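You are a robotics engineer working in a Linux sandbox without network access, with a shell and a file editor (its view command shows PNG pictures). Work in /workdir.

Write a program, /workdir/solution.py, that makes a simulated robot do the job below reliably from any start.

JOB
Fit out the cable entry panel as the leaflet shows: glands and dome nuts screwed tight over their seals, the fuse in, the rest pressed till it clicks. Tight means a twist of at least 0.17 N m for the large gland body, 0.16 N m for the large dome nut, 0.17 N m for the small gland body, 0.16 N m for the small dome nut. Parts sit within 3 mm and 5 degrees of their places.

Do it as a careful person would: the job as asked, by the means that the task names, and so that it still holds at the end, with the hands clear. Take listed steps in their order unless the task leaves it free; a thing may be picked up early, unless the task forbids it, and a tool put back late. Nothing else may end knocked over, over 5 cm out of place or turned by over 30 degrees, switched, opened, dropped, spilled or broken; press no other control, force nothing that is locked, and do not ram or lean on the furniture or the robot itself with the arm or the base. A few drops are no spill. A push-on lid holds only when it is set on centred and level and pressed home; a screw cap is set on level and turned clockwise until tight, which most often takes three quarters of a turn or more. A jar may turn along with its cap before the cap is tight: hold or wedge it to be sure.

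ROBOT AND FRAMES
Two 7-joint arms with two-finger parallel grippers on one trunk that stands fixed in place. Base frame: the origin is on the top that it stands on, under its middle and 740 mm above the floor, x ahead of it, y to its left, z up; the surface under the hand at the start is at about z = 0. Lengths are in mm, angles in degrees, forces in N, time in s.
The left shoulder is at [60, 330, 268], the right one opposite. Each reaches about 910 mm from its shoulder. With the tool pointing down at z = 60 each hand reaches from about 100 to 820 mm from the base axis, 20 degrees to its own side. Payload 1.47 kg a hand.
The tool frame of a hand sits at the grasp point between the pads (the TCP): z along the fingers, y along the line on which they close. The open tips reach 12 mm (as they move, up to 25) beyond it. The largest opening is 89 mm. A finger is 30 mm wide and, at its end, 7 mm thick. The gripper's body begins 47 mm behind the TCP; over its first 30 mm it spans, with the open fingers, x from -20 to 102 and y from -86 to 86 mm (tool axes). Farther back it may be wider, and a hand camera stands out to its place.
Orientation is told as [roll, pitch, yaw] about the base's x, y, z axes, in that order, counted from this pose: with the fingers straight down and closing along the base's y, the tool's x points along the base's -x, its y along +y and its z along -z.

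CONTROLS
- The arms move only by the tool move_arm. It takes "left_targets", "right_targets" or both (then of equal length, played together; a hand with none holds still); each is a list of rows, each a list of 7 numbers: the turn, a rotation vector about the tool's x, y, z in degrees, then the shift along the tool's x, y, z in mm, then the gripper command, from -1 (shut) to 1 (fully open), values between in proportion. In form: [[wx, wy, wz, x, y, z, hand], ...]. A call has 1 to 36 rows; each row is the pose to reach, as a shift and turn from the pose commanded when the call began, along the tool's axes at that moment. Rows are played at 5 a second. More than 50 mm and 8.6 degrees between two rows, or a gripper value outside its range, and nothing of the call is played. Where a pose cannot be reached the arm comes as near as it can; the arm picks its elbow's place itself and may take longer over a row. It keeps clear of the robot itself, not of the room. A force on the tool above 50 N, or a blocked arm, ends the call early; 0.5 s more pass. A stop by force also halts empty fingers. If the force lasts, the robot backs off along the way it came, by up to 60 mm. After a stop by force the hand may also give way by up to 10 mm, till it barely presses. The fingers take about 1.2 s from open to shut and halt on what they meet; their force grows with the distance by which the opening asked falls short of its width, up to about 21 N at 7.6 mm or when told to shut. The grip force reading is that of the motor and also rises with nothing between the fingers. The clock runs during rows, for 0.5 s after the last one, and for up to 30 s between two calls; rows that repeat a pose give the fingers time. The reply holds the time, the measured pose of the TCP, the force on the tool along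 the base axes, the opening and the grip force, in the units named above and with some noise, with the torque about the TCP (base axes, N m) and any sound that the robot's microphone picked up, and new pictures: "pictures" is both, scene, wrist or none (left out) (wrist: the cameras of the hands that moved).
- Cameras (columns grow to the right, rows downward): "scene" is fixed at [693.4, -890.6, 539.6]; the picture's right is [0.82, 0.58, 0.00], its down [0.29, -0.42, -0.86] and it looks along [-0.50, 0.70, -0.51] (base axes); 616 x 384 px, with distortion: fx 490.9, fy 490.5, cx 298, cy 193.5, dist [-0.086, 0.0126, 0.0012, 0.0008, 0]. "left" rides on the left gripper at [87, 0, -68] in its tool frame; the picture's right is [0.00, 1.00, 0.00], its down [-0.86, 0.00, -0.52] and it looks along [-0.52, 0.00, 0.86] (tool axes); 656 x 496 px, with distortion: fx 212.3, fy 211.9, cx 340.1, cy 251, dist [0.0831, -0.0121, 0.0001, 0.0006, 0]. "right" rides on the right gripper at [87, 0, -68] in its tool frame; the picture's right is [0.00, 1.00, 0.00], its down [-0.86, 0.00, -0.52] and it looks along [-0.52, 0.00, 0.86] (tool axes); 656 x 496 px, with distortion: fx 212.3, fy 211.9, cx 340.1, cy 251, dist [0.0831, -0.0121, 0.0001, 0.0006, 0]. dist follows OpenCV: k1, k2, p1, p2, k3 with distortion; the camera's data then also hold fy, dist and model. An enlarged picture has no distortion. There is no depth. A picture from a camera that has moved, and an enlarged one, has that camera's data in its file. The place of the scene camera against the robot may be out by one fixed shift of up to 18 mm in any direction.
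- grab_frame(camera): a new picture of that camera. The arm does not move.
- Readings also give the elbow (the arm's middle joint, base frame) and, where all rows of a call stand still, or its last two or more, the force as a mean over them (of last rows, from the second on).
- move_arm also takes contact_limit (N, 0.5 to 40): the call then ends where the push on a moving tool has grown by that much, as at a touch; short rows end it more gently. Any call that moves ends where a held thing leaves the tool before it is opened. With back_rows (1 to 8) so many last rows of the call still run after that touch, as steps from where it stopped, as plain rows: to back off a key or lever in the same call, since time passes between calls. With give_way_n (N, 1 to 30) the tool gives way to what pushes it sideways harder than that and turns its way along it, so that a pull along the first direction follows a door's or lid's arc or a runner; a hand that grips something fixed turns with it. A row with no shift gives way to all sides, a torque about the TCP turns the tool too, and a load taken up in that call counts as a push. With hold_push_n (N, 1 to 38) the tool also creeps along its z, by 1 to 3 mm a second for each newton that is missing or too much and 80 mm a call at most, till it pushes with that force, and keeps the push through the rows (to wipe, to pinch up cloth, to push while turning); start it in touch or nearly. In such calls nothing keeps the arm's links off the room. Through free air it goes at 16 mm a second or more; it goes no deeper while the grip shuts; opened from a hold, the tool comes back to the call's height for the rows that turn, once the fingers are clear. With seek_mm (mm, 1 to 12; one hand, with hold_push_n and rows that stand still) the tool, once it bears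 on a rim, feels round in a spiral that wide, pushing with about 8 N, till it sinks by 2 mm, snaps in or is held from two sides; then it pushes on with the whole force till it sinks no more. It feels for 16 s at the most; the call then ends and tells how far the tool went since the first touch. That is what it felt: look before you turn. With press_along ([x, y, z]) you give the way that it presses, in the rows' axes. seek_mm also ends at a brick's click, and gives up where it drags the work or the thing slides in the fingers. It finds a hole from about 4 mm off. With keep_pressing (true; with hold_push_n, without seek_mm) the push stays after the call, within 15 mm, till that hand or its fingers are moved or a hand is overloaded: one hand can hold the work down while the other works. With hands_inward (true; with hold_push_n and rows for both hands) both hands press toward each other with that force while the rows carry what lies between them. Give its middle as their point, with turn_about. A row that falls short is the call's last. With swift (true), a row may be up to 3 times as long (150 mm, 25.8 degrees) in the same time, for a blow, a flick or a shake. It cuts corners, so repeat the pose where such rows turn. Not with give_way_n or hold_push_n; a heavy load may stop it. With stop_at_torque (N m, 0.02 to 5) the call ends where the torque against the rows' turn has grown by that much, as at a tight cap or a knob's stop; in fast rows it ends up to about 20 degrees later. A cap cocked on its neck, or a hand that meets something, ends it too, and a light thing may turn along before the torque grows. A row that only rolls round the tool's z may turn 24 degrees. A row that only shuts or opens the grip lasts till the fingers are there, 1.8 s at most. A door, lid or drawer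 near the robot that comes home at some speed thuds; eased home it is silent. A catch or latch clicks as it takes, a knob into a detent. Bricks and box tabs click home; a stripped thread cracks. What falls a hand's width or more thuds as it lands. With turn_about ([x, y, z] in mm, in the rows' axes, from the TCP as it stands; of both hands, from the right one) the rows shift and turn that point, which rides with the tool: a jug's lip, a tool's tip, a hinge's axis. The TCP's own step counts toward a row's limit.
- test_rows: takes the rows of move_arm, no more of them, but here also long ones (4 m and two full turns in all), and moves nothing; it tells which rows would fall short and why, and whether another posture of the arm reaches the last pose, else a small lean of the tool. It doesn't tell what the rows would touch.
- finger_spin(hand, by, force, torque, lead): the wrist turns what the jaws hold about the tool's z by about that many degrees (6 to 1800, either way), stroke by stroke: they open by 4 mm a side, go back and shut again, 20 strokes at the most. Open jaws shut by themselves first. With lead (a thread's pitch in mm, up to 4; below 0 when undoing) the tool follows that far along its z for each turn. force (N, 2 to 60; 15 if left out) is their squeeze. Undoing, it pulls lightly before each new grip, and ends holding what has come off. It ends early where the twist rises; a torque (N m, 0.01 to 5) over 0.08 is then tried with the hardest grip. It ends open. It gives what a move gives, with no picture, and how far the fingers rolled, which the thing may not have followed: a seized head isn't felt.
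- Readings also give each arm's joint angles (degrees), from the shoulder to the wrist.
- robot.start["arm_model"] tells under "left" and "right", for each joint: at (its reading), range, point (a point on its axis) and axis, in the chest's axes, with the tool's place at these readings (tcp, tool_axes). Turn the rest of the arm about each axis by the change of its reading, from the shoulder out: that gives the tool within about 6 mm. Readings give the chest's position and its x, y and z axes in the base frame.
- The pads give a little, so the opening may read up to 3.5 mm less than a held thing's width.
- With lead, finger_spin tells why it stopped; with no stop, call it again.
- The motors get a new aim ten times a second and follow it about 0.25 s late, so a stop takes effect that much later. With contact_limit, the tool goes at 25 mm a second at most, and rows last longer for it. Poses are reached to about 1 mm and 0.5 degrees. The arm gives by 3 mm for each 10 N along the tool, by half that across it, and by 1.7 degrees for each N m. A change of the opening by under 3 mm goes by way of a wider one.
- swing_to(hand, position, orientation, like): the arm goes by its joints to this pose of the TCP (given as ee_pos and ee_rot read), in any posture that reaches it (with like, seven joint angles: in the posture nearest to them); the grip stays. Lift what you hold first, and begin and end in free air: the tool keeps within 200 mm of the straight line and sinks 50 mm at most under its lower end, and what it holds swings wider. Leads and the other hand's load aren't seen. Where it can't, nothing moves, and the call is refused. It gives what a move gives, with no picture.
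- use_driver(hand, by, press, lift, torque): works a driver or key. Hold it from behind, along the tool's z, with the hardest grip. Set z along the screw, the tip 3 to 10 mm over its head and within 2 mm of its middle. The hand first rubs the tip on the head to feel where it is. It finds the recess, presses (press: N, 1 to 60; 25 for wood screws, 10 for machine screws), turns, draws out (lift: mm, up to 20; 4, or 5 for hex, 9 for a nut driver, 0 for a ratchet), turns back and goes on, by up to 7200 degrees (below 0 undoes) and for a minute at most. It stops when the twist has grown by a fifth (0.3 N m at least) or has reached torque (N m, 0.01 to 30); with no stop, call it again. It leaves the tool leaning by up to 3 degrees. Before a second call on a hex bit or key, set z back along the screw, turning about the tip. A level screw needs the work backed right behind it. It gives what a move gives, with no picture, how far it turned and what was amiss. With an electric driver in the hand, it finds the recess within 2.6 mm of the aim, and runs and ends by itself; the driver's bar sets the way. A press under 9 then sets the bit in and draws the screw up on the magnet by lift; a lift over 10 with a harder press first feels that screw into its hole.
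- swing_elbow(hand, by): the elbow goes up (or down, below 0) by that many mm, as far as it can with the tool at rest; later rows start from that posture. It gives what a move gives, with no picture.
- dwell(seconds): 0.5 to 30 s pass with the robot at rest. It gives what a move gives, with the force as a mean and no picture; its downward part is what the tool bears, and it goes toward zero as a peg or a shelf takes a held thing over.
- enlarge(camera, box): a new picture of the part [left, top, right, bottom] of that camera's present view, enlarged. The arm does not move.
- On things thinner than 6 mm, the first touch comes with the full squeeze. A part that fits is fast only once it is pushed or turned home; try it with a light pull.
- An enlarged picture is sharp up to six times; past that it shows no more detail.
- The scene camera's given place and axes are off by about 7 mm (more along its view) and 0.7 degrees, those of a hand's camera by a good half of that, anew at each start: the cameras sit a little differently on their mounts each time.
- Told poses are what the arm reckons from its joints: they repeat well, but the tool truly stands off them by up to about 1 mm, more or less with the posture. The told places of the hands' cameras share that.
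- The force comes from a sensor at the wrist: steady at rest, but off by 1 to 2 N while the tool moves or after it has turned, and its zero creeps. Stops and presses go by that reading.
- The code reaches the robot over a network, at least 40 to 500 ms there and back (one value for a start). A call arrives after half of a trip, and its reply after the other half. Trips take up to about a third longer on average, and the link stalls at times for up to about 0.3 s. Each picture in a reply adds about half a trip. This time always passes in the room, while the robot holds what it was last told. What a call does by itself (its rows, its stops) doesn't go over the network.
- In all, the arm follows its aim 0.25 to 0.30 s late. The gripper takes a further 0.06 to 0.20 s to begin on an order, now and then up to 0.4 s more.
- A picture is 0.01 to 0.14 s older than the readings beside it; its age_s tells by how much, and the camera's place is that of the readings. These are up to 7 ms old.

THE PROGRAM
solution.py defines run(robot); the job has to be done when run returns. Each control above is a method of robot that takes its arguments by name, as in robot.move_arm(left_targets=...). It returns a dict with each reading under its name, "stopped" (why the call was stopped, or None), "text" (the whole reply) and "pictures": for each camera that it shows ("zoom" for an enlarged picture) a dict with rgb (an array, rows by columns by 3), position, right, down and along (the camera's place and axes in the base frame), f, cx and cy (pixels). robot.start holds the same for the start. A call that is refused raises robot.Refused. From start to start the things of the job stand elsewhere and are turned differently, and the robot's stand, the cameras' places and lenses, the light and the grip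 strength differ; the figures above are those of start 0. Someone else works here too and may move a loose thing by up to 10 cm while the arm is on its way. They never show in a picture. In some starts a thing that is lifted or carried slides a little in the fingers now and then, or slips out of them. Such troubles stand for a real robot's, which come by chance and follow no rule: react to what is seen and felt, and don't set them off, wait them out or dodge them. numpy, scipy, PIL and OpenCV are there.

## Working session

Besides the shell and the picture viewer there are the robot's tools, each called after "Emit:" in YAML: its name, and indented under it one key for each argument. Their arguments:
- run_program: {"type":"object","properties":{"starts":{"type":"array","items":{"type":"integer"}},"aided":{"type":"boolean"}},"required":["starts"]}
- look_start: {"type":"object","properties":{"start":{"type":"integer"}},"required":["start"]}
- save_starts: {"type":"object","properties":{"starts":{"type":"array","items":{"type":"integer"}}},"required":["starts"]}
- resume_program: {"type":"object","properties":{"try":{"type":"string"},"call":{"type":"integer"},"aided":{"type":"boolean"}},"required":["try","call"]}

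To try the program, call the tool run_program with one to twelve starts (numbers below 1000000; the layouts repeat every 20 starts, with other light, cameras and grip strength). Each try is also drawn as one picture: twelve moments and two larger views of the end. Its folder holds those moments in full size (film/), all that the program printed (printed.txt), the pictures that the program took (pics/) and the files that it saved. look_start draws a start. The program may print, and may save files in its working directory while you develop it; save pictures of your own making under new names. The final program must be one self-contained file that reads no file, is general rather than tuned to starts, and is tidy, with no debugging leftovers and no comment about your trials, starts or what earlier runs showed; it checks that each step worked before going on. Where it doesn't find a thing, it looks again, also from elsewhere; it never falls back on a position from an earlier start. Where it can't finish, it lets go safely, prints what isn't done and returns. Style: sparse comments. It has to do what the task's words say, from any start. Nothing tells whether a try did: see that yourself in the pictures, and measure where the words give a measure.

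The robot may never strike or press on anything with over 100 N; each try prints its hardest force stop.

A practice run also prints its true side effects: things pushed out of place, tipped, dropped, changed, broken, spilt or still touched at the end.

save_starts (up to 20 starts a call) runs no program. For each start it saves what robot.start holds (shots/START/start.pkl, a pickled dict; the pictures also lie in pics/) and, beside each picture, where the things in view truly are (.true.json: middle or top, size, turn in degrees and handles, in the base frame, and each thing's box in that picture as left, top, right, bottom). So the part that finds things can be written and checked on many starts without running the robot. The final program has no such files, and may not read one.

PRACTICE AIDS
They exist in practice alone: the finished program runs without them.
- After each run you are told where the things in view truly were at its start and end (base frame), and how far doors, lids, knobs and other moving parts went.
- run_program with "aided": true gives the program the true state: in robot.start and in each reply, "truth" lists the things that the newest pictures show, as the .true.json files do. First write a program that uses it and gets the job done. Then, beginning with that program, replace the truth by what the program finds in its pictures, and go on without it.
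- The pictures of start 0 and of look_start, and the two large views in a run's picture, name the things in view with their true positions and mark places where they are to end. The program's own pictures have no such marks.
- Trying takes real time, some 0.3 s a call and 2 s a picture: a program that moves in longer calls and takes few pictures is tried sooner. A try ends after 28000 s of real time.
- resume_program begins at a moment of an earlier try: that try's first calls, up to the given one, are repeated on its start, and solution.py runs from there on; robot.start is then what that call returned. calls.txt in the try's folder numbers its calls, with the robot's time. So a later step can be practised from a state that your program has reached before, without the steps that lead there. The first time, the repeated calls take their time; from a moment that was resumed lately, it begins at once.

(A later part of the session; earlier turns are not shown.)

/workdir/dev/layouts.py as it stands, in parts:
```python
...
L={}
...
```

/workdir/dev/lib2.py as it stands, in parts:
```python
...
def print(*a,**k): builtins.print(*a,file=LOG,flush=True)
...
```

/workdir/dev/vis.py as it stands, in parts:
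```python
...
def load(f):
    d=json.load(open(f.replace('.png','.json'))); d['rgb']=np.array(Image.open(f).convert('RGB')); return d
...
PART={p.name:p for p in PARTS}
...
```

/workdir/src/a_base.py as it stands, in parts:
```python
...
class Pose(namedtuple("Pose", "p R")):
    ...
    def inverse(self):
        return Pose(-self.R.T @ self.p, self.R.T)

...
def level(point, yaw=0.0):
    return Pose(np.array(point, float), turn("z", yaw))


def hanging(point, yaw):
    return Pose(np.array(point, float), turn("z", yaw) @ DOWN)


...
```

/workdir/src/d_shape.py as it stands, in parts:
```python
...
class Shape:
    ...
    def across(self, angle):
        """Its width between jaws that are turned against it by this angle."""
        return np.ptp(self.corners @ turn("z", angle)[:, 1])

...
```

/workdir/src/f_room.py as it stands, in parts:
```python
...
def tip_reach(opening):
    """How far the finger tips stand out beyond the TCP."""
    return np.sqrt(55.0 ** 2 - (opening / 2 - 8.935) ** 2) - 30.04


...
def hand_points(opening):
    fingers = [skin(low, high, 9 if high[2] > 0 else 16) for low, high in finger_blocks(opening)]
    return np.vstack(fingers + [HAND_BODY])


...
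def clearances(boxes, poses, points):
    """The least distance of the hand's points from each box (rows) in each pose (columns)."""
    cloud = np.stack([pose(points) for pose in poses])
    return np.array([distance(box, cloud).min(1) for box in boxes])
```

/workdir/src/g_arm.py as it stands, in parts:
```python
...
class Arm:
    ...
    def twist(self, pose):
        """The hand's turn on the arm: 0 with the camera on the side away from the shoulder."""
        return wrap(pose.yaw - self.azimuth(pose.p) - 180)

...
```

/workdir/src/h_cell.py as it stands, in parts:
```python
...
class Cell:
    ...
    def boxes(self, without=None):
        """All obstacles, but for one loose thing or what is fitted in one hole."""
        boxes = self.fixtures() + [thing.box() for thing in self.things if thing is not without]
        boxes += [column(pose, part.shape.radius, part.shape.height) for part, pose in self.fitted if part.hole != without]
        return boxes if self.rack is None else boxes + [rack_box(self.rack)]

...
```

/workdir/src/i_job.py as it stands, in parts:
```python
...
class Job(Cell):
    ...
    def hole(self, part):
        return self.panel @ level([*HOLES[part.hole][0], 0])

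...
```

View /workdir/v/a.png

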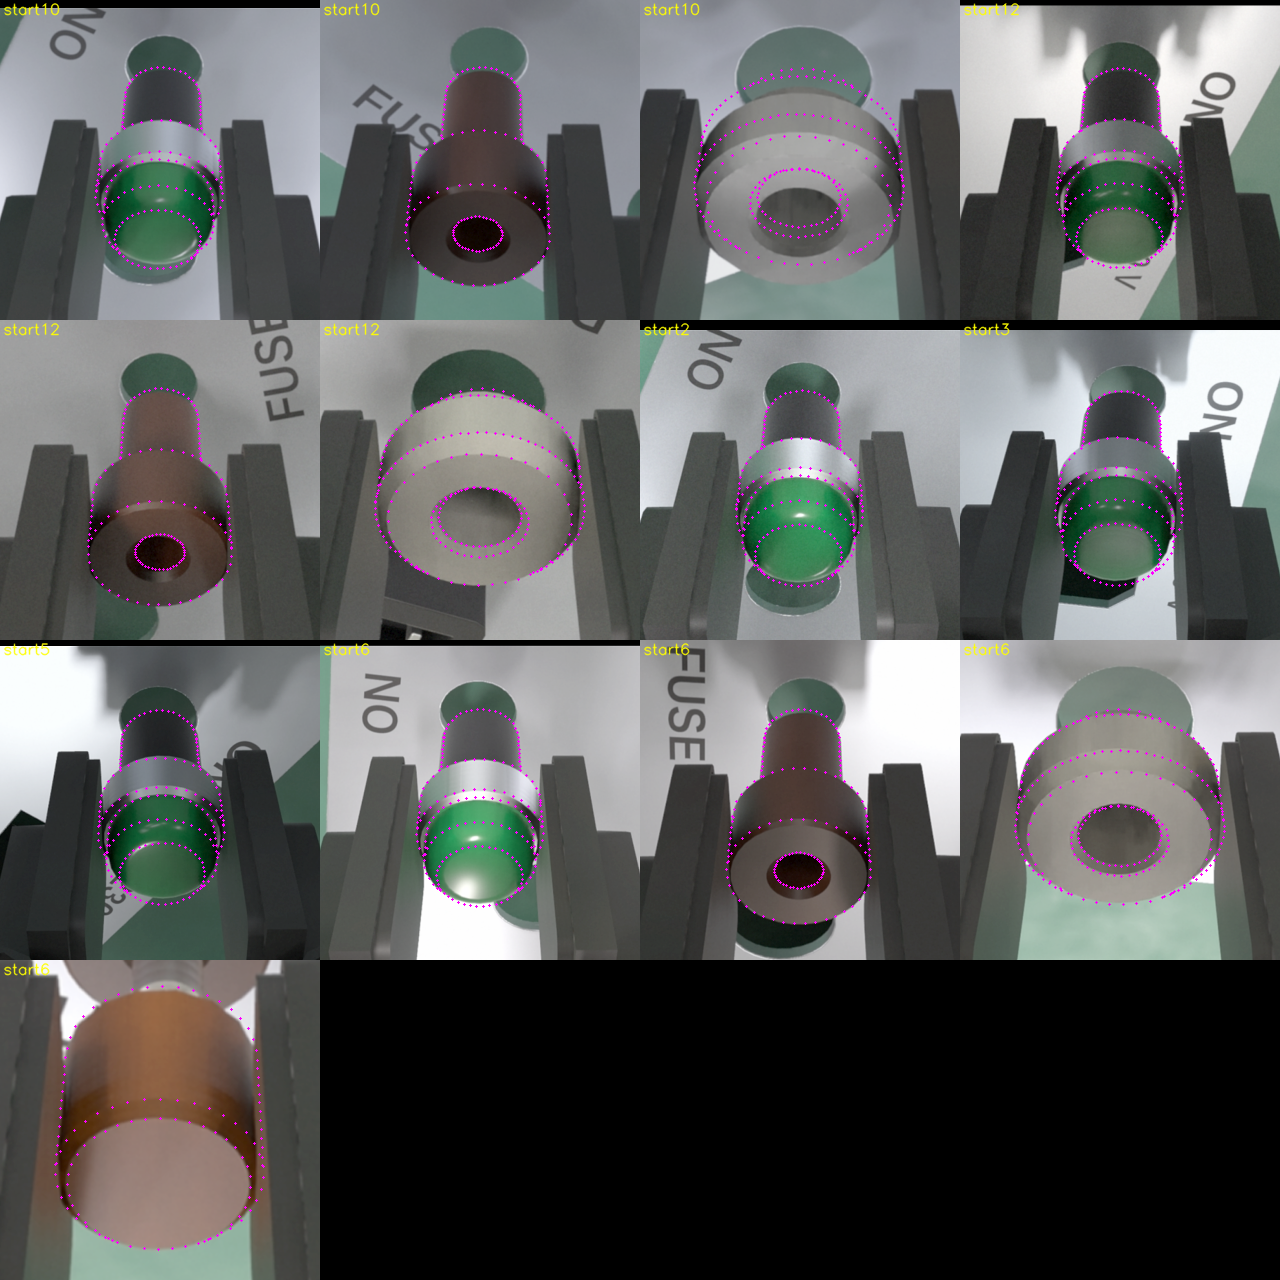

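```bash
cd /workdir && awk '/===== white/{f=1} f' runs/019_start10/log.txt | cut -c1-250 | head -22; awk '/===== white/{f=1} f' runs/019_start12/log.txt | cut -c1-250 | head -22; grep -h "in hand" runs/01[89]_*/log.txt | cut -c1-160
```

```text
169 ===== white grommet
169   way to [108.22,-113.75,125.0] 52.92 at 125.0
171    move 9  p[107.8,-114.0,125.2] e[-0.42,-0.25,0.2] yaw148.9 F[0.1,0.5,-0.2] M-0.02 o30.0 q7 19.7  
171  examine [182.89,-158.4,0.0] [[small gland body,0.25],[small dome nut,0.55],[white grommet,0.87]] TRUTH e[0.47,0.53,0.12] foot0.0 yaw-104.0 eyaw-0.0 tilt0
173    move 1  p[108.0,-113.7,125.3] e[-0.08,0.13,0.23] yaw148.9 F[0.2,0.1,0.2] M-0.02 o40.7 q7 19.6  
173   way to [182.47,-158.47,53.62] 45.93 at 125.07
175    move 5  p[182.1,-158.0,53.7] e[-0.37,0.47,0.08] yaw150.1 F[0.1,0.3,0.0] M-0.01 o40.7 q7 13.0  
175  low 0.86 [0.04,-0.05,0.06] TRUTH e[0.5,0.43,0.44] foot0.0 yaw-104.0 eyaw-0.0 tilt0
176    move 2  p[182.6,-158.5,45.8] e[0.1,0.07,0.18] yaw150.1 F[0.3,0.3,-0.1] M-0.01 o40.7 q7 13.4  
178    move 5 {contact_limit:6} p[182.8,-158.6,34.2] e[0.28,-0.04,0.08] yaw150.1 F[-0.1,-0.2,0.0] M0.00 o40.7 q7 12.6  
180    move 1  p[182.8,-158.6,34.1] e[0.28,-0.04,-0.02] yaw150.1 F[-0.4,-0.1,0.1] M0.01 o28.8 q7 12.6  
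180    move 1  p[182.8,-158.6,34.2] e[0.28,-0.04,0.08] yaw150.1 F[-0.5,0.2,0.3] M0.00 o28.8 q7 12.6  
180   way to [209.15,84.96,88.26] -14.99 at 125.0
184    move 11  p[209.4,85.2,88.3] e[0.25,0.24,0.04] yaw106.1 F[-0.3,0.0,0.0] M-0.01 o28.8 q7 -40.9  
184  in hand 0.1 [0.41,-0.38,0.41] [-0.0,-0.05,0.0] TRUTH e[0.67,0.1,-3.88] foot58.0 yaw-149.0 eyaw0.0 tilt0
184  socket 0.64 [0.2,-0.04,0.0] [0.2,-0.04,0.0]
185    move 2  p[208.5,84.8,82.0] e[0.29,-0.23,0.35] yaw106.2 F[-0.1,0.0,0.0] M-0.01 o28.8 q7 -40.6  
188    move 13 {contact_limit:8} p[209.0,85.0,73.3] e[0.74,0.01,3.15] yaw106.2 F[0.0,0.0,0.6] M0.00 o28.8 q7 -40.4 stopped in row 13 ): the force on the tool changed by as much as was asked; the  
188  inserted 1.63 []
189    move 1  p[209.0,85.0,73.2] e[0.74,0.01,-0.1] yaw106.2 F[0.0,-0.2,0.0] M0.00 o40.5 q7 -40.4  
190    move 3  p[209.7,84.9,93.9] e[0.42,-0.29,0.67] yaw106.2 F[0.0,0.1,-0.1] M-0.01 o40.5 q7 -40.7  
190  inspect 0.84 <[209.1,85.23,39.9] y-43.7 t0.0> proud 1.9 TRUTH e[0.1,0.23,0.4] foot39.0 yaw-154.0 eyaw-0.0 tilt0
141 ===== white grommet
141   way to [338.02,-230.99,125.0] -74.79 at 125.0
143    move 4  p[338.3,-231.0,125.0] e[0.28,-0.01,0.0] yaw124.7 F[0.2,0.1,-0.2] M0.00 o30.0 q7 29.6  
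143  examine [387.69,-302.42,0.0] [[small gland body,0.33],[small dome nut,0.56],[white grommet,0.93]] TRUTH e[0.0,0.12,0.15] foot0.0 yaw-23.0 eyaw-0.0 tilt0
145    move 1  p[338.0,-230.8,124.9] e[-0.07,0.19,-0.1] yaw124.7 F[0.1,0.1,-0.3] M0.00 o40.8 q7 29.7  
145   way to [389.0,-302.88,53.62] -79.71 at 125.0
147    move 6  p[388.9,-302.9,53.6] e[-0.1,-0.02,-0.02] yaw105.1 F[-0.2,0.1,-0.4] M0.02 o40.8 q7 31.8  
147  low 0.9 [0.06,-0.17,0.18] TRUTH e[0.1,-0.07,0.35] foot0.0 yaw-23.0 eyaw-0.0 tilt0
148    move 2  p[388.9,-302.8,45.7] e[-0.2,0.27,0.08] yaw105.1 F[-0.1,-0.1,-0.2] M0.01 o40.8 q7 31.2  
150    move 5 {contact_limit:6} p[388.9,-302.9,34.0] e[-0.17,0.13,-0.12] yaw105.1 F[0.1,0.0,0.1] M0.00 o40.8 q7 29.9  
151    move 1  p[388.9,-303.0,33.9] e[-0.17,0.03,-0.22] yaw105.1 F[0.0,0.2,-0.2] M0.00 o29.6 q7 29.9  
152    move 1  p[388.9,-303.0,33.9] e[-0.17,0.03,-0.22] yaw105.1 F[0.1,0.1,-0.3] M0.00 o29.6 q7 29.9  
152   way to [339.14,-214.99,88.05] -135.02 at 88.05
154    move 8  p[339.5,-214.3,87.9] e[0.36,0.69,-0.15] yaw67.4 F[0.0,-0.1,-0.7] M0.00 o29.6 q7 86.2  
154  in hand 0.82 [-0.04,-0.25,-0.02] [-0.33,-0.15,0.03] TRUTH e[0.72,0.43,1.37] foot54.0 yaw-61.0 eyaw0.0 tilt0
154  socket 0.63 [0.64,0.29,0.0] [0.64,0.29,0.0]
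156    move 2  p[339.6,-214.5,80.8] e[0.47,-0.11,-0.23] yaw67.4 F[0.1,0.1,-0.6] M0.00 o29.6 q7 85.8  
159    move 13 {contact_limit:8} p[339.6,-214.7,71.8] e[0.39,-0.29,2.27] yaw67.4 F[-1.2,-1.7,5.8] M0.02 o29.6 q7 85.4  ['heard: snap']
159  inserted 0.77 [snap]
160    move 2  p[339.6,-214.7,71.8] e[0.39,-0.29,0.44] yaw67.4 F[-0.2,-2.1,3.2] M0.03 o29.6 q7 85.5  
162    move 1  p[339.6,-214.7,71.8] e[0.39,-0.29,0.44] yaw67.4 F[-0.3,-0.1,0.1] M-0.01 o39.6 q7 85.4  
163    move 3  p[339.5,-214.9,93.4] e[-0.23,-0.09,0.17] yaw67.4 F[0.2,-0.1,-0.2] M-0.02 o39.6 q7 86.4  
69  in hand 0.43 [-0.58,0.35,-0.3] [1.5,-0.44,0.4] TRUTH e[0.43,1.94,-0.06] foot55.0 yaw-100.0 eyaw0.3 tilt0
73  in hand 0.78 [-1.79,0.3,-0.06] [-0.48,0.17,-0.62] TRUTH e[0.31,1.17,0.45] foot54.0 yaw-101.0 eyaw0.2 tilt1
77  in hand 0.78 [-0.19,0.02,0.09] [-0.27,0.09,0.06] TRUTH e[0.46,0.79,0.18] foot54.0 yaw-100.0 eyaw-0.2 tilt0
82  in hand 0.77 [-0.07,0.02,0.06] [-0.07,0.06,-0.05] TRUTH e[0.23,0.67,0.29] foot55.0 yaw-100.0 eyaw-0.3 tilt0
146  in hand 0.76 [-1.69,0.62,-0.23] [0.14,0.11,-0.41] TRUTH e[0.26,1.04,-0.38] foot55.0 yaw140.0 eyaw-0.6 tilt0
150  in hand 0.78 [-0.04,0.08,0.02] [-0.13,0.1,-0.04] TRUTH e[0.15,1.35,0.13] foot55.0 yaw140.0 eyaw-0.2 tilt1
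301  in hand 0.7 [-0.92,0.51,-0.4] [0.29,0.36,-0.46] TRUTH e[0.55,0.82,0.44] foot55.0 yaw-127.0 eyaw-0.4 tilt0
305  in hand 0.68 [-0.43,0.06,0.03] [0.04,0.04,0.02] TRUTH e[0.71,1.17,-0.07] foot54.0 yaw-127.0 eyaw0.2 tilt1
445  in hand 0.28 [0.47,-0.16,0.07] [-0.64,0.16,-0.0] TRUTH e[0.23,2.93,-0.44] foot78.0 yaw-146.0 eyaw-0.0 tilt1
450  in hand 0.28 [0.08,0.06,0.02] [0.19,-0.07,0.0] TRUTH e[-0.25,3.1,-1.03] foot78.0 yaw-146.0 eyaw0.0 tilt2
454  in hand 0.28 [0.06,-0.03,-0.03] [0.15,0.02,0.0] TRUTH e[-0.07,3.38,-0.19] foot78.0 yaw-146.0 eyaw0.0 tilt1
459  in hand 0.3 [0.13,-0.08,-0.08] [0.15,0.04,0.0] TRUTH e[0.28,3.82,-0.51] foot79.0 yaw-146.0 eyaw0.0 tilt1
519  in hand 0.68 [-1.21,0.59,0.11] [0.12,-0.49,0.0] TRUTH e[0.45,1.96,0.19] foot77.0 yaw5.0 eyaw0.0 tilt0
524  in hand 0.71 [-0.28,0.03,0.19] [0.0,0.09,-0.0] TRUTH e[0.06,2.26,-0.32] foot78.0 yaw6.0 eyaw0.0 tilt0
528  in hand 0.72 [-0.11,0.01,0.11] [0.04,0.08,-0.0] TRUTH e[-0.13,1.43,0.0] foot78.0 yaw5.0 eyaw0.0 tilt0
533  in hand 0.7 [-0.04,-0.0,0.03] [-0.0,-0.04,0.0] TRUTH e[0.14,2.15,0.02] foot78.0 yaw6.0 eyaw-0.0 tilt0
589  in hand 0.57 [-0.85,0.7,-0.09] [-0.2,-0.66,-0.0] TRUTH e[0.85,1.27,0.4] foot77.0 yaw158.0 eyaw0.0 tilt1
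594  in hand 0.7 [-0.49,0.22,0.31] [-0.21,0.63,0.01] TRUTH e[0.5,1.33,0.08] foot78.0 yaw158.0 eyaw0.0 tilt1
598  in hand 0.71 [-0.22,0.03,0.17] [-0.09,0.17,0.0] TRUTH e[-0.29,2.06,-0.0] foot78.0 yaw158.0 eyaw0.0 tilt1
602  in hand 0.68 [-0.07,0.01,0.05] [-0.04,0.04,0.0] TRUTH e[-0.47,1.25,0.06] foot78.0 yaw158.0 eyaw-0.0 tilt0
658  in hand 0.29 [-0.76,0.09,-0.22] [-0.54,-1.22,-0.0] TRUTH e[1.02,2.42,-0.25] foot78.0 yaw-50.0 eyaw0.0 tilt1
663  in hand 0.67 [-0.84,0.72,0.03] [0.29,1.0,0.01] TRUTH e[0.27,1.81,-0.12] foot77.0 yaw-50.0 eyaw0.0 tilt2
667  in hand 0.68 [-0.14,0.12,0.09] [-0.24,0.34,0.0] TRUTH e[-0.54,2.08,-0.65] foot77.0 yaw-50.0 eyaw-0.0 tilt1
672  in hand 0.7 [-0.01,0.02,0.02] [-0.03,0.09,0.0] TRUTH e[0.29,2.24,-0.21] foot78.0 yaw-50.0 eyaw-0.0 tilt1
728  in hand 0.54 [-1.08,0.68,-0.14] [-0.26,-0.67,0.0] TRUTH e[0.99,1.3,0.65] foot77.0 yaw104.0 eyaw0.0 tilt1
732  in hand 0.66 [-0.39,0.22,0.26] [-0.23,0.46,0.0] TRUTH e[0.6,1.12,0.61] foot77.0 yaw104.0 eyaw0.0 tilt1
737  in hand 0.7 [-0.35,0.08,0.23] [-0.12,0.39,0.0] TRUTH e[0.36,1.45,0.08] foot78.0 yaw104.0 eyaw-0.0 tilt0
741  in hand 0.68 [-0.08,-0.02,0.1] [-0.06,0.03,-0.0] TRUTH e[-0.16,1.91,0.1] foot78.0 yaw104.0 eyaw-0.0 tilt0
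68  in hand 0.8 [-0.05,-0.8,0.13] [0.14,-0.31,0.26] TRUTH e[0.99,-0.62,0.27] foot54.0 yaw-58.0 eyaw0.1 tilt0
223  in hand 0.56 [-0.53,-0.42,-0.26] [-0.76,0.49,-0.31] TRUTH e[-0.02,-0.79,0.8] foot54.0 yaw-176.0 eyaw0.0 tilt0
228  in hand 0.76 [-0.19,-0.32,0.18] [0.15,0.11,0.1] TRUTH e[-0.03,-0.75,1.07] foot53.0 yaw-175.0 eyaw-0.3 tilt1
233  in hand 0.79 [-0.23,-0.16,0.25] [0.28,-0.14,-0.1] TRUTH e[-0.22,-0.84,1.2] foot54.0 yaw-175.0 eyaw-0.4 tilt0
238  in hand 0.81 [-0.07,-0.08,0.18] [0.29,0.05,-0.02] TRUTH e[-0.1,-0.63,1.38] foot54.0 yaw-175.0 eyaw-0.7 tilt0
307  in hand 0.69 [-0.66,-0.6,-0.02] [-0.32,0.46,0.44] TRUTH e[0.14,-0.33,1.31] foot54.0 yaw65.0 eyaw-0.2 tilt0
312  in hand 0.75 [-0.26,-0.26,0.4] [0.25,-0.07,0.28] TRUTH e[0.05,-0.66,1.45] foot54.0 yaw64.0 eyaw0.5 tilt1
446  in hand 0.75 [0.26,-0.82,0.25] [-0.07,-0.37,0.0] TRUTH e[0.96,-0.93,1.06] foot77.0 yaw-103.0 eyaw-0.0 tilt0
451  in hand 0.79 [-0.09,-0.06,0.09] [-0.14,0.04,0.0] TRUTH e[0.2,-1.0,1.04] foot77.0 yaw-103.0 eyaw-0.0 tilt0
456  in hand 0.77 [-0.03,-0.0,0.01] [-0.06,-0.0,0.0] TRUTH e[0.81,-1.46,0.86] foot77.0 yaw-103.0 eyaw0.0 tilt0
461  in hand 0.76 [-0.02,-0.02,0.04] [-0.05,0.05,0.0] TRUTH e[0.83,-1.41,0.58] foot77.0 yaw-103.0 eyaw0.0 tilt1
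516  in hand 0.74 [0.25,-0.78,0.25] [-0.4,-0.24,0.0] TRUTH e[0.39,-1.35,0.83] foot77.0 yaw152.0 eyaw-0.0 tilt1
521  in hand 0.72 [-0.07,-0.03,0.1] [0.04,0.02,-0.0] TRUTH e[0.25,-1.07,0.72] foot77.0 yaw152.0 eyaw0.0 tilt0
526  in hand 0.73 [-0.07,-0.0,0.06] [0.02,-0.01,-0.0] TRUTH e[0.16,-1.4,0.27] foot78.0 yaw151.0 eyaw0.0 tilt0
531  in hand 0.74 [-0.05,-0.03,0.04] [-0.08,0.03,0.0] TRUTH e[0.26,-0.97,0.74] foot77.0 yaw151.0 eyaw-0.0 tilt0
586  in hand 0.72 [0.07,-0.92,0.18] [-0.21,-0.17,0.0] TRUTH e[-0.39,-1.61,0.86] foot77.0 yaw30.0 eyaw0.0 tilt0
591  in hand 0.72 [-0.08,-0.07,0.1] [0.1,0.12,-0.0] TRUTH e[-0.45,-1.6,0.92] foot77.0 yaw30.0 eyaw0.0 tilt0
596  in hand 0.73 [-0.02,0.0,0.05] [-0.02,-0.01,0.0] TRUTH e[-0.35,-1.12,0.84] foot77.0 yaw30.0 eyaw-0.0 tilt0
600  in hand 0.72 [-0.02,-0.03,0.07] [0.04,0.03,-0.0] TRUTH e[-0.08,-0.82,0.94] foot77.0 yaw30.0 eyaw-0.0 tilt0
658  in hand 0.74 [0.08,-0.73,-0.05] [-0.49,-0.63,-0.0] TRUTH e[-0.02,-1.29,0.68] foot78.0 yaw-152.0 eyaw0.0 tilt1
662  in hand 0.73 [-0.03,0.0,0.03] [-0.04,0.01,0.0] TRUTH e[0.17,-1.31,1.14] foot77.0 yaw-152.0 eyaw-0.0 tilt0
667  in hand 0.75 [-0.03,-0.02,0.05] [-0.02,-0.03,-0.0] TRUTH e[0.15,-0.92,0.95] foot77.0 yaw-152.0 eyaw0.0 tilt0
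672  in hand 0.74 [0.02,-0.01,-0.01] [0.03,-0.01,-0.0] TRUTH e[0.48,-0.69,1.22] foot77.0 yaw-152.0 eyaw0.0 tilt1
728  in hand 0.77 [0.23,-0.86,0.2] [-0.23,-0.16,0.0] TRUTH e[0.28,-0.73,1.41] foot77.0 yaw90.0 eyaw-0.0 tilt0
733  in hand 0.77 [-0.06,-0.05,0.08] [-0.02,-0.01,0.0] TRUTH e[-0.21,-1.79,1.05] foot77.0 yaw90.0 eyaw0.0 tilt1
738  in hand 0.74 [-0.06,0.01,0.02] [0.04,0.05,0.0] TRUTH e[-0.13,-1.61,1.13] foot77.0 yaw90.0 eyaw-0.0 tilt0
742  in hand 0.74 [-0.05,-0.01,-0.02] [-0.32,0.07,0.0] TRUTH e[-0.22,-0.81,0.5] foot77.0 yaw90.0 eyaw-0.0 tilt0
79  in hand 0.32 [0.22,0.1,0.13] [-0.05,-0.15,0.45] TRUTH e[0.53,-0.48,0.41] foot54.0 yaw168.0 eyaw0.0 tilt0
84  in hand 0.31 [-0.04,0.06,0.03] [0.02,-0.06,0.2] TRUTH e[1.06,-0.56,0.38] foot54.0 yaw167.0 eyaw0.7 tilt0
88  in hand 0.29 [0.14,0.17,-0.05] [0.16,-0.15,0.34] TRUTH e[0.6,0.01,0.5] foot54.0 yaw167.0 eyaw1.1 tilt0
92  in hand 0.3 [0.0,0.16,0.05] [-0.02,0.03,0.03] TRUTH e[0.56,-0.4,0.21] foot55.0 yaw167.0 eyaw1.1 tilt0
257  in hand 0.78 [0.97,0.45,0.29] [-0.02,-0.52,-1.12] TRUTH e[-1.4,0.74,0.65] foot54.0 yaw-57.0 eyaw-1.3 tilt0
394  in hand 0.75 [-0.7,0.6,0.07] [0.24,-0.45,0.0] TRUTH e[-1.97,-0.03,0.52] foot77.0 yaw-54.0 eyaw0.0 tilt1
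419  in hand 0.75 [-0.51,0.27,0.13] [-0.58,-0.05,0.0] TRUTH e[-0.79,0.37,1.19] foot77.0 yaw-99.0 eyaw-0.0 tilt1
444  in hand 0.73 [-0.27,0.44,0.12] [0.44,-0.03,-0.13] TRUTH e[-1.3,0.22,1.77] foot86.0 yaw18.0 eyaw-0.6 tilt0
450  in hand 0.77 [1.18,0.08,0.36] [0.55,-0.11,0.17] TRUTH e[-1.29,-0.23,0.76] foot86.0 yaw18.0 eyaw0.1 tilt0
631  in hand 0.77 [1.0,0.5,0.22] [-0.03,-0.19,-0.66] TRUTH e[-1.62,0.1,1.37] foot85.0 yaw123.0 eyaw-0.7 tilt0
637  in hand 0.79 [0.14,0.06,0.03] [0.02,-0.27,0.11] TRUTH e[-1.95,0.08,1.56] foot86.0 yaw123.0 eyaw-0.1 tilt0
643  in hand 0.77 [0.02,0.04,0.09] [-0.06,-0.35,-0.06] TRUTH e[-2.15,0.59,1.05] foot86.0 yaw123.0 eyaw-0.1 tilt0
649  in hand 0.79 [0.12,0.06,0.27] [-0.13,-0.39,0.07] TRUTH e[-2.19,0.59,1.15] foot85.0 yaw124.0 eyaw-1.1 tilt0
715  in hand 0.78 [1.13,0.54,0.19] [-0.08,-0.28,-0.69] TRUTH e[-2.12,0.58,1.58] foot86.0 yaw3.0 eyaw-0.8 tilt0
722  in hand 0.8 [0.37,0.09,0.34] [-0.16,-0.35,0.2] TRUTH e[-2.42,0.57,1.85] foot86.0 yaw4.0 eyaw-0.9 tilt0
727  in hand 0.79 [0.16,0.08,0.43] [-0.04,-0.44,0.04] TRUTH e[-1.73,0.19,1.71] foot85.0 yaw4.0 eyaw-0.9 tilt0
733  in hand 0.79 [0.71,0.05,0.47] [0.08,-0.45,0.15] TRUTH e[-2.14,0.59,1.38] foot85.0 yaw4.0 eyaw-0.7 tilt0
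799  in hand 0.78 [1.14,0.5,0.32] [-0.17,-0.38,-0.7] TRUTH e[-1.79,-0.07,1.68] foot86.0 yaw-117.0 eyaw-0.6 tilt0
806  in hand 0.79 [0.78,0.08,0.06] [0.03,-0.23,0.07] TRUTH e[-1.49,0.67,0.99] foot85.0 yaw-116.0 eyaw-1.1 tilt0
812  in hand 0.79 [0.12,0.04,0.04] [-0.1,-0.28,-0.02] TRUTH e[-1.39,-0.27,1.66] foot86.0 yaw-116.0 eyaw-1.1 tilt0
818  in hand 0.8 [0.16,0.06,0.3] [-0.17,-0.35,0.15] TRUTH e[-1.86,-0.21,1.11] foot85.0 yaw-116.0 eyaw-0.9 tilt0
883  in hand 0.78 [0.97,0.48,0.06] [-0.01,-0.23,-1.01] TRUTH e[-1.73,0.44,1.65] foot86.0 yaw123.0 eyaw-1.1 tilt0
889  in hand 0.79 [0.52,0.08,0.11] [-0.03,-0.26,0.49] TRUTH e[-2.37,0.3,1.87] foot86.0 yaw124.0 eyaw-0.6 tilt0
895  in hand 0.8 [0.24,0.05,0.11] [-0.06,-0.28,-0.09] TRUTH e[-2.04,0.19,1.85] foot86.0 yaw123.0 eyaw-0.6 tilt0
901  in hand 0.79 [0.2,0.04,0.26] [-0.05,-0.39,0.04] TRUTH e[-1.93,-0.08,1.1] foot86.0 yaw124.0 eyaw-0.9 tilt0
92  in hand 0.49 [-0.21,-0.18,-0.09] [-0.41,-0.4,-0.0] TRUTH e[0.21,0.63,0.38] foot55.0 yaw-143.0 eyaw0.0 tilt0
129  in hand 0.44 [0.36,-0.64,0.35] [0.31,-0.1,-0.45] TRUTH e[0.03,1.0,-0.44] foot55.0 yaw-134.0 eyaw-1.5 tilt1
157  in hand 0.72 [-0.36,-0.14,-0.15] [-0.69,-0.79,-0.02] TRUTH e[-0.14,0.56,-0.19] foot55.0 yaw-159.0 eyaw-0.0 tilt0
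184  in hand 0.1 [0.41,-0.38,0.41] [-0.0,-0.05,0.0] TRUTH e[0.67,0.1,-3.88] foot58.0 yaw-149.0 eyaw0.0 tilt0
211  in hand 0.8 [-0.04,-0.21,-0.12] [0.27,0.26,-0.02] TRUTH e[-0.01,0.26,0.22] foot65.0 yaw-144.0 eyaw-0.0 tilt1
215  in hand 0.76 [-0.06,-0.04,0.01] [-0.78,-0.23,-0.01] TRUTH e[-0.43,0.41,0.82] foot66.0 yaw-143.0 eyaw0.0 tilt1
220  in hand 0.6 [-0.04,-0.78,0.03] [-0.01,-0.22,0.0] TRUTH e[0.56,0.17,0.9] foot65.0 yaw-143.0 eyaw0.0 tilt1
223  in hand 0.52 [0.17,-0.2,0.09] [-0.76,0.37,-0.0] TRUTH e[0.35,0.73,0.63] foot65.0 yaw-143.0 eyaw-0.0 tilt1
62  in hand 0.58 [-0.34,-0.32,-0.18] [-0.16,-0.48,-0.02] TRUTH e[-0.23,-0.36,0.11] foot54.0 yaw-25.0 eyaw0.0 tilt0
105  in hand 0.69 [-0.09,-0.36,-0.1] [-0.21,0.09,-0.27] TRUTH e[0.4,0.25,0.68] foot54.0 yaw-45.0 eyaw0.4 tilt0
129  in hand 0.85 [-0.39,-0.31,-0.19] [-0.32,-0.64,-0.01] TRUTH e[0.38,0.37,0.2] foot54.0 yaw-27.0 eyaw0.0 tilt0
154  in hand 0.82 [-0.04,-0.25,-0.02] [-0.33,-0.15,0.03] TRUTH e[0.72,0.43,1.37] foot54.0 yaw-61.0 eyaw0.0 tilt0
179  in hand 0.78 [0.38,-0.07,0.13] [-0.05,0.85,-0.0] TRUTH e[-0.13,0.0,1.29] foot65.0 yaw-27.0 eyaw0.0 tilt1
89  in hand 0.74 [-0.16,-0.05,-0.22] [0.18,0.22,-0.01] TRUTH e[-0.06,-0.54,1.73] foot54.0 yaw-177.0 eyaw-0.4 tilt0
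186  in hand 0.76 [-0.31,0.44,-0.21] [-0.8,-0.43,-0.01] TRUTH e[0.5,-0.27,0.42] foot78.0 yaw-119.0 eyaw-0.0 tilt2
214  in hand 0.78 [0.08,0.06,0.03] [0.02,0.3,-0.05] TRUTH e[-0.87,1.23,1.04] foot85.0 yaw-57.0 eyaw-0.1 tilt0
90  in hand 0.65 [-0.16,-0.29,-0.07] [-0.44,-0.29,0.0] TRUTH e[-0.11,-0.09,0.69] foot54.0 yaw-51.0 eyaw0.0 tilt0
122  in hand 0.72 [-0.24,-0.05,-0.27] [-0.05,0.3,0.15] TRUTH e[0.41,-0.49,0.53] foot54.0 yaw-45.0 eyaw0.8 tilt0
64  in hand 0.59 [-0.27,-0.64,-0.08] [-0.42,-0.64,-0.02] TRUTH e[-0.32,-0.2,0.18] foot55.0 yaw-9.0 eyaw-0.0 tilt0
94  in hand 0.58 [-0.0,-0.27,-0.04] [-0.08,0.1,-0.08] TRUTH e[0.17,0.05,0.7] foot55.0 yaw-45.0 eyaw1.0 tilt0
67  in hand 0.61 [0.07,0.38,0.15] [0.09,-0.36,0.01] TRUTH e[0.65,0.15,0.17] foot54.0 yaw-128.0 eyaw0.0 tilt0
88  in hand 0.53 [-0.08,-0.47,-0.11] [-0.16,0.12,-0.0] TRUTH e[-0.47,0.78,-0.17] foot55.0 yaw-66.0 eyaw0.0 tilt0
135  in hand 0.63 [0.31,-0.28,0.18] [-0.16,0.42,-0.04] TRUTH e[-0.32,-0.05,0.09] foot55.0 yaw-46.0 eyaw1.4 tilt0
172  in hand 0.79 [-0.34,-0.22,-0.13] [-0.26,-0.74,-0.02] TRUTH e[-0.2,-0.4,0.49] foot55.0 yaw-71.0 eyaw-0.0 tilt0
198  in hand 0.86 [0.17,-0.31,0.18] [-0.3,-0.18,0.01] TRUTH e[-0.65,-0.39,0.34] foot54.0 yaw-94.0 eyaw0.0 tilt0
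222  in hand 0.83 [-0.29,0.14,-0.27] [-0.51,0.05,-0.01] TRUTH e[0.51,0.52,0.7] foot66.0 yaw-70.0 eyaw0.0 tilt1
245  in hand 0.83 [-0.05,-0.29,-0.01] [-0.13,-0.35,-0.0] TRUTH e[0.13,-0.16,0.51] foot72.0 yaw-14.0 eyaw-0.0 tilt0
114  in hand 0.8 [0.09,0.46,0.09] [0.56,-0.07,0.15] TRUTH e[0.25,-0.36,-0.0] foot55.0 yaw108.0 eyaw-1.9 tilt0
239  in hand 0.75 [-0.19,0.23,-0.14] [0.83,-0.22,0.05] TRUTH e[-0.64,-0.06,0.4] foot79.0 yaw-68.0 eyaw0.0 tilt0
274  in hand 0.74 [-0.18,0.34,-0.18] [0.58,-0.05,-0.0] TRUTH e[-0.15,-0.53,0.28] foot86.0 yaw-103.0 eyaw0.7 tilt0
```

```bash
cd /workdir/dev && cat > t15.py <<'E'
from vis import *
from layouts import L
class FA(Arm):
    def __init__(s,side):
        s.sign=1 if side=='left' else -1; s.shoulder=np.array([60.0,330.0*s.sign,0]); s.opening=30
    def wound(s): return 0
S=pickle.load(open('/workdir/runs/019_start5/setup.pkl','rb'))
j=Job(None); j.arm=FA(S['side']); j.panel=Pose(*S['panel']); j.leaflet=Pose(*S['leaflet'])
print(j.panel.p,j.panel.yaw)
t=L[5]['mains inlet']; print(t); part=PART['mains inlet']
pose=level([*t['centre'][:2],0],t['yaw'])
print('in panel',j.panel.inverse()(pose.p),pose.yaw-j.panel.yaw)
for n,t2 in L[5].items():
    d=np.hypot(*(np.array(t2['centre'][:2])-pose.p[:2]))
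    if d<130: print(n,t2['centre'],d)
for a in (0,180,90,270):
  w=part.shape.across(a)
  for sk in (0,-10,10,-20,20):
    h=hanging([*pose.p[:2],part.tips+tip_reach(w)],pose.yaw+a+sk)
    g=clearances(j.boxes(),[h],hand_points(part.shape.across(a+sk)+11))[:,0]
    print(a,sk,round(j.arm.twist(h)),round(j.arm.twist(hanging(j.hole(part).p,j.panel.yaw+a))),g.round(0))
E
python3 t15.py
```

```text
[291.14498202 203.7230949   45.        ] -134.98719855667974
{'name': 'mains inlet', 'centre': [150.0, 170.0, 14.0], 'size': [36.0, 28.0, 27.0], 'yaw': -129.0, 'tilt': 0, 'foot_top_z': [0.0, 27.0]}
in panel [123.63342866 -75.98636981 -45.        ] 5.987198556679743
mains inlet [150.0, 170.0, 14.0] 0.0
0 0 112 94 [144. 116. 167.  49. 381. 113. 423. -11.  -8.  36. 155. 174.  19.  20.
 210. 484.]
0 -10 102 94 [143. 108. 166.  53. 375. 112. 416. -15. -11.  35. 152. 170.  19.  17.
 209. 488.]
0 10 122 94 [140. 119. 162.  47. 386. 110. 432. -12. -13.  33. 163. 182.  20.  27.
 208. 482.]
0 -20 92 94 [134.  98. 157.  52. 372. 108. 411. -18. -14.  31. 154. 171.  20.  18.
 206. 486.]
0 20 132 94 [130. 118. 152.  48. 392. 107. 441. -16. -15.  31. 176. 195.  20.  37.
 210. 481.]
180 0 -68 -86 [ 72.  47.  97.  49. 340. 113. 373. -11.  -8.  36. 215. 230.  19.  20.
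 210. 484.]
180 -10 -78 -86 [ 71.  55.  96.  53. 350. 112. 380. -15. -11.  35. 224. 239.  19.  17.
 209. 488.]
180 10 -58 -86 [ 71.  49.  96.  47. 334. 110. 370. -12. -13.  33. 206. 222.  20.  27.
 208. 482.]
180 -20 -88 -86 [ 73.  68.  98.  52. 363. 108. 391. -18. -14.  31. 228. 245.  20.  18.
 206. 486.]
180 20 -48 -86 [ 76.  47. 101.  48. 333. 107. 370. -16. -15.  31. 200. 216.  20.  37.
 210. 476.]
90 0 -158 -176 [115.  90. 140.  14. 371.  66. 410.   4.   2.  46. 191. 210.  42.  52.
 243. 497.]
90 -10 -168 -176 [112.  88. 138.   8. 372.  67. 408.  -2.   2.  47. 189. 208.  48.  57.
 248. 504.]
90 10 -148 -176 [112.  90. 137.  26. 373.  68. 411.   9.  -3.  41. 193. 212.  35.  46.
 237. 492.]
90 -20 -178 -176 [111.  86. 136.  10. 374.  66. 410.  -7.  -4.  42. 190. 208.  46.  62.
 243. 503.]
90 20 -138 -176 [112.  88. 136.  42. 373.  77. 411.   6.  -8.  37. 197. 214.  29.  39.
 229. 487.]
270 0 22 4 [115.  90. 140.  62. 371. 136. 410.   4.   2.  46. 191. 210.  41.  38.
 176. 443.]
270 -10 12 4 [112.  88. 138.  69. 367. 139. 408.  -2.   2.  47. 189. 208.  41.  37.
 177. 443.]
270 10 32 4 [112.  90. 137.  57. 373. 128. 411.   9.  -3.  41. 193. 212.  35.  42.
 178. 446.]
270 -20 2 4 [111.  86. 136.  73. 353. 135. 398.  -7.  -4.  42. 190. 208.  41.  37.
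 176. 443.]
270 20 42 4 [112.  88. 136.  51. 373. 119. 411.   6.  -8.  37. 190. 205.  29.  39.
 184. 453.]
```

View /workdir/runs/019_start5/pics/078_zoom.png

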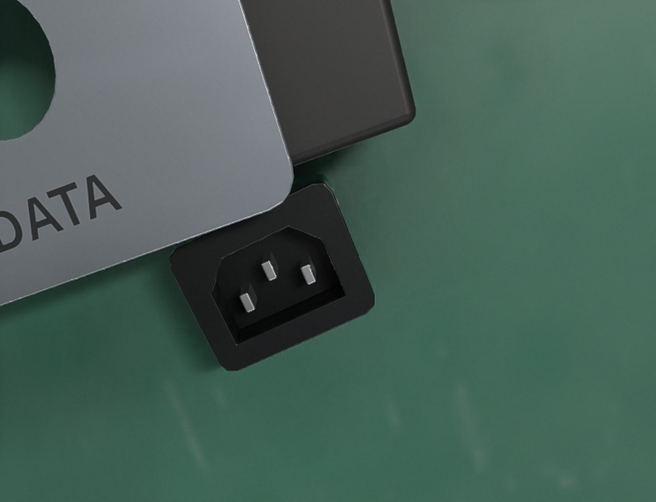

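```bash
cd /workdir && grep -h "stock" runs/019_start5/log.txt | cut -c1-500; cat dev/t10.py; cat dev/ed.py
```

```text
49 stock 15 [[[153.0,-107.0],8],[[191.0,-94.0],3],[[229.0,-82.0],8],[[435.0,223.0],17],[[373.0,468.0],16],[[447.0,514.0],15],[[596.0,292.0],15],[[99.0,440.0],15],[[110.0,-6.0],15],[[459.0,379.0],15],[[137.0,46.0],10],[[157.0,180.0],9],[[143.0,166.0],8],[[343.0,361.0],8],[[566.0,366.0],8]]
from vis import *
def survey(run):
    su=pickle.load(open(f'/workdir/runs/{run}/setup.pkl','rb')); side=su['side']
    fs=sorted(glob.glob(f'/workdir/runs/{run}/pics/*_{side}.png')); fs=[f for f in fs if not os.path.basename(f).startswith('000')][:4]
    st=View(load(f'/workdir/runs/{run}/pics/000_{side}.png'))
    V=[View(load(f),su['mount'],su['table']) for f in fs]
    seat=Pose(np.array([87,0,-68.]),np.array([[0,1,0],[-.857,0,-.515],[-.515,0,.857]]).T)
    for v in V:
        hand=v.told@seat.inverse(); v.fingers=[block(hand,*b) for b in finger_blocks(su.get('opening',88.8))]
    return su,V
if __name__=='__main__':
  ims=[];QUIET[0]=True
  for run in sorted(os.path.basename(os.path.dirname(f)) for f in glob.glob(f'/workdir/runs/{sys.argv[1]}/setup.pkl')):
    su,V=survey(run); panel,leaf=Pose(*su['panel']),Pose(*su['leaflet']); t0=time.time()
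    rack,things=take_stock(V,TRUNK+fixture_boxes(panel)+leaflet_boxes(leaf)[:1],panel.p)
    out=[];used=set()
    for p in PARTS:
        t=su['truth'].get(p.name)
        if t is None: out.append('n/a'); continue
        order=sorted(things,key=lambda th:th.unlike(p)); d=[np.linalg.norm(th.foot[:2]-t['centre'][:2]) for th in order]; k=int(np.argmin(d)); used.add(id(order[k]))
        out.append(f"{d[k]:.0f}mm#{k}u{order[k].unlike(p):.1f}r{order[k].radius:.0f}")
    print(run,f'{time.time()-t0:.1f}s',' '.join(out)); print('     extra',[(fmt(th.foot[:2].round()),round(th.radius),round(min(th.unlike(p) for p in PARTS),1)) for th in things if id(th) not in used][:8],len(things))
def sub(f,a,b):
    f='/workdir/src/'+f if '/' not in f else f
    s=open(f).read(); assert s.count(a)==1,(f,s.count(a),a); open(f,'w').write(s.replace(a,b))
def between(f,a,b,new):
    f='/workdir/src/'+f if '/' not in f else f
    s=open(f).read(); assert s.count(a)==1,(f,s.count(a),a); i=s.index(a); j=s.index(b,i+1) if b else len(s); open(f,'w').write(s[:i]+new+s[j:])
```

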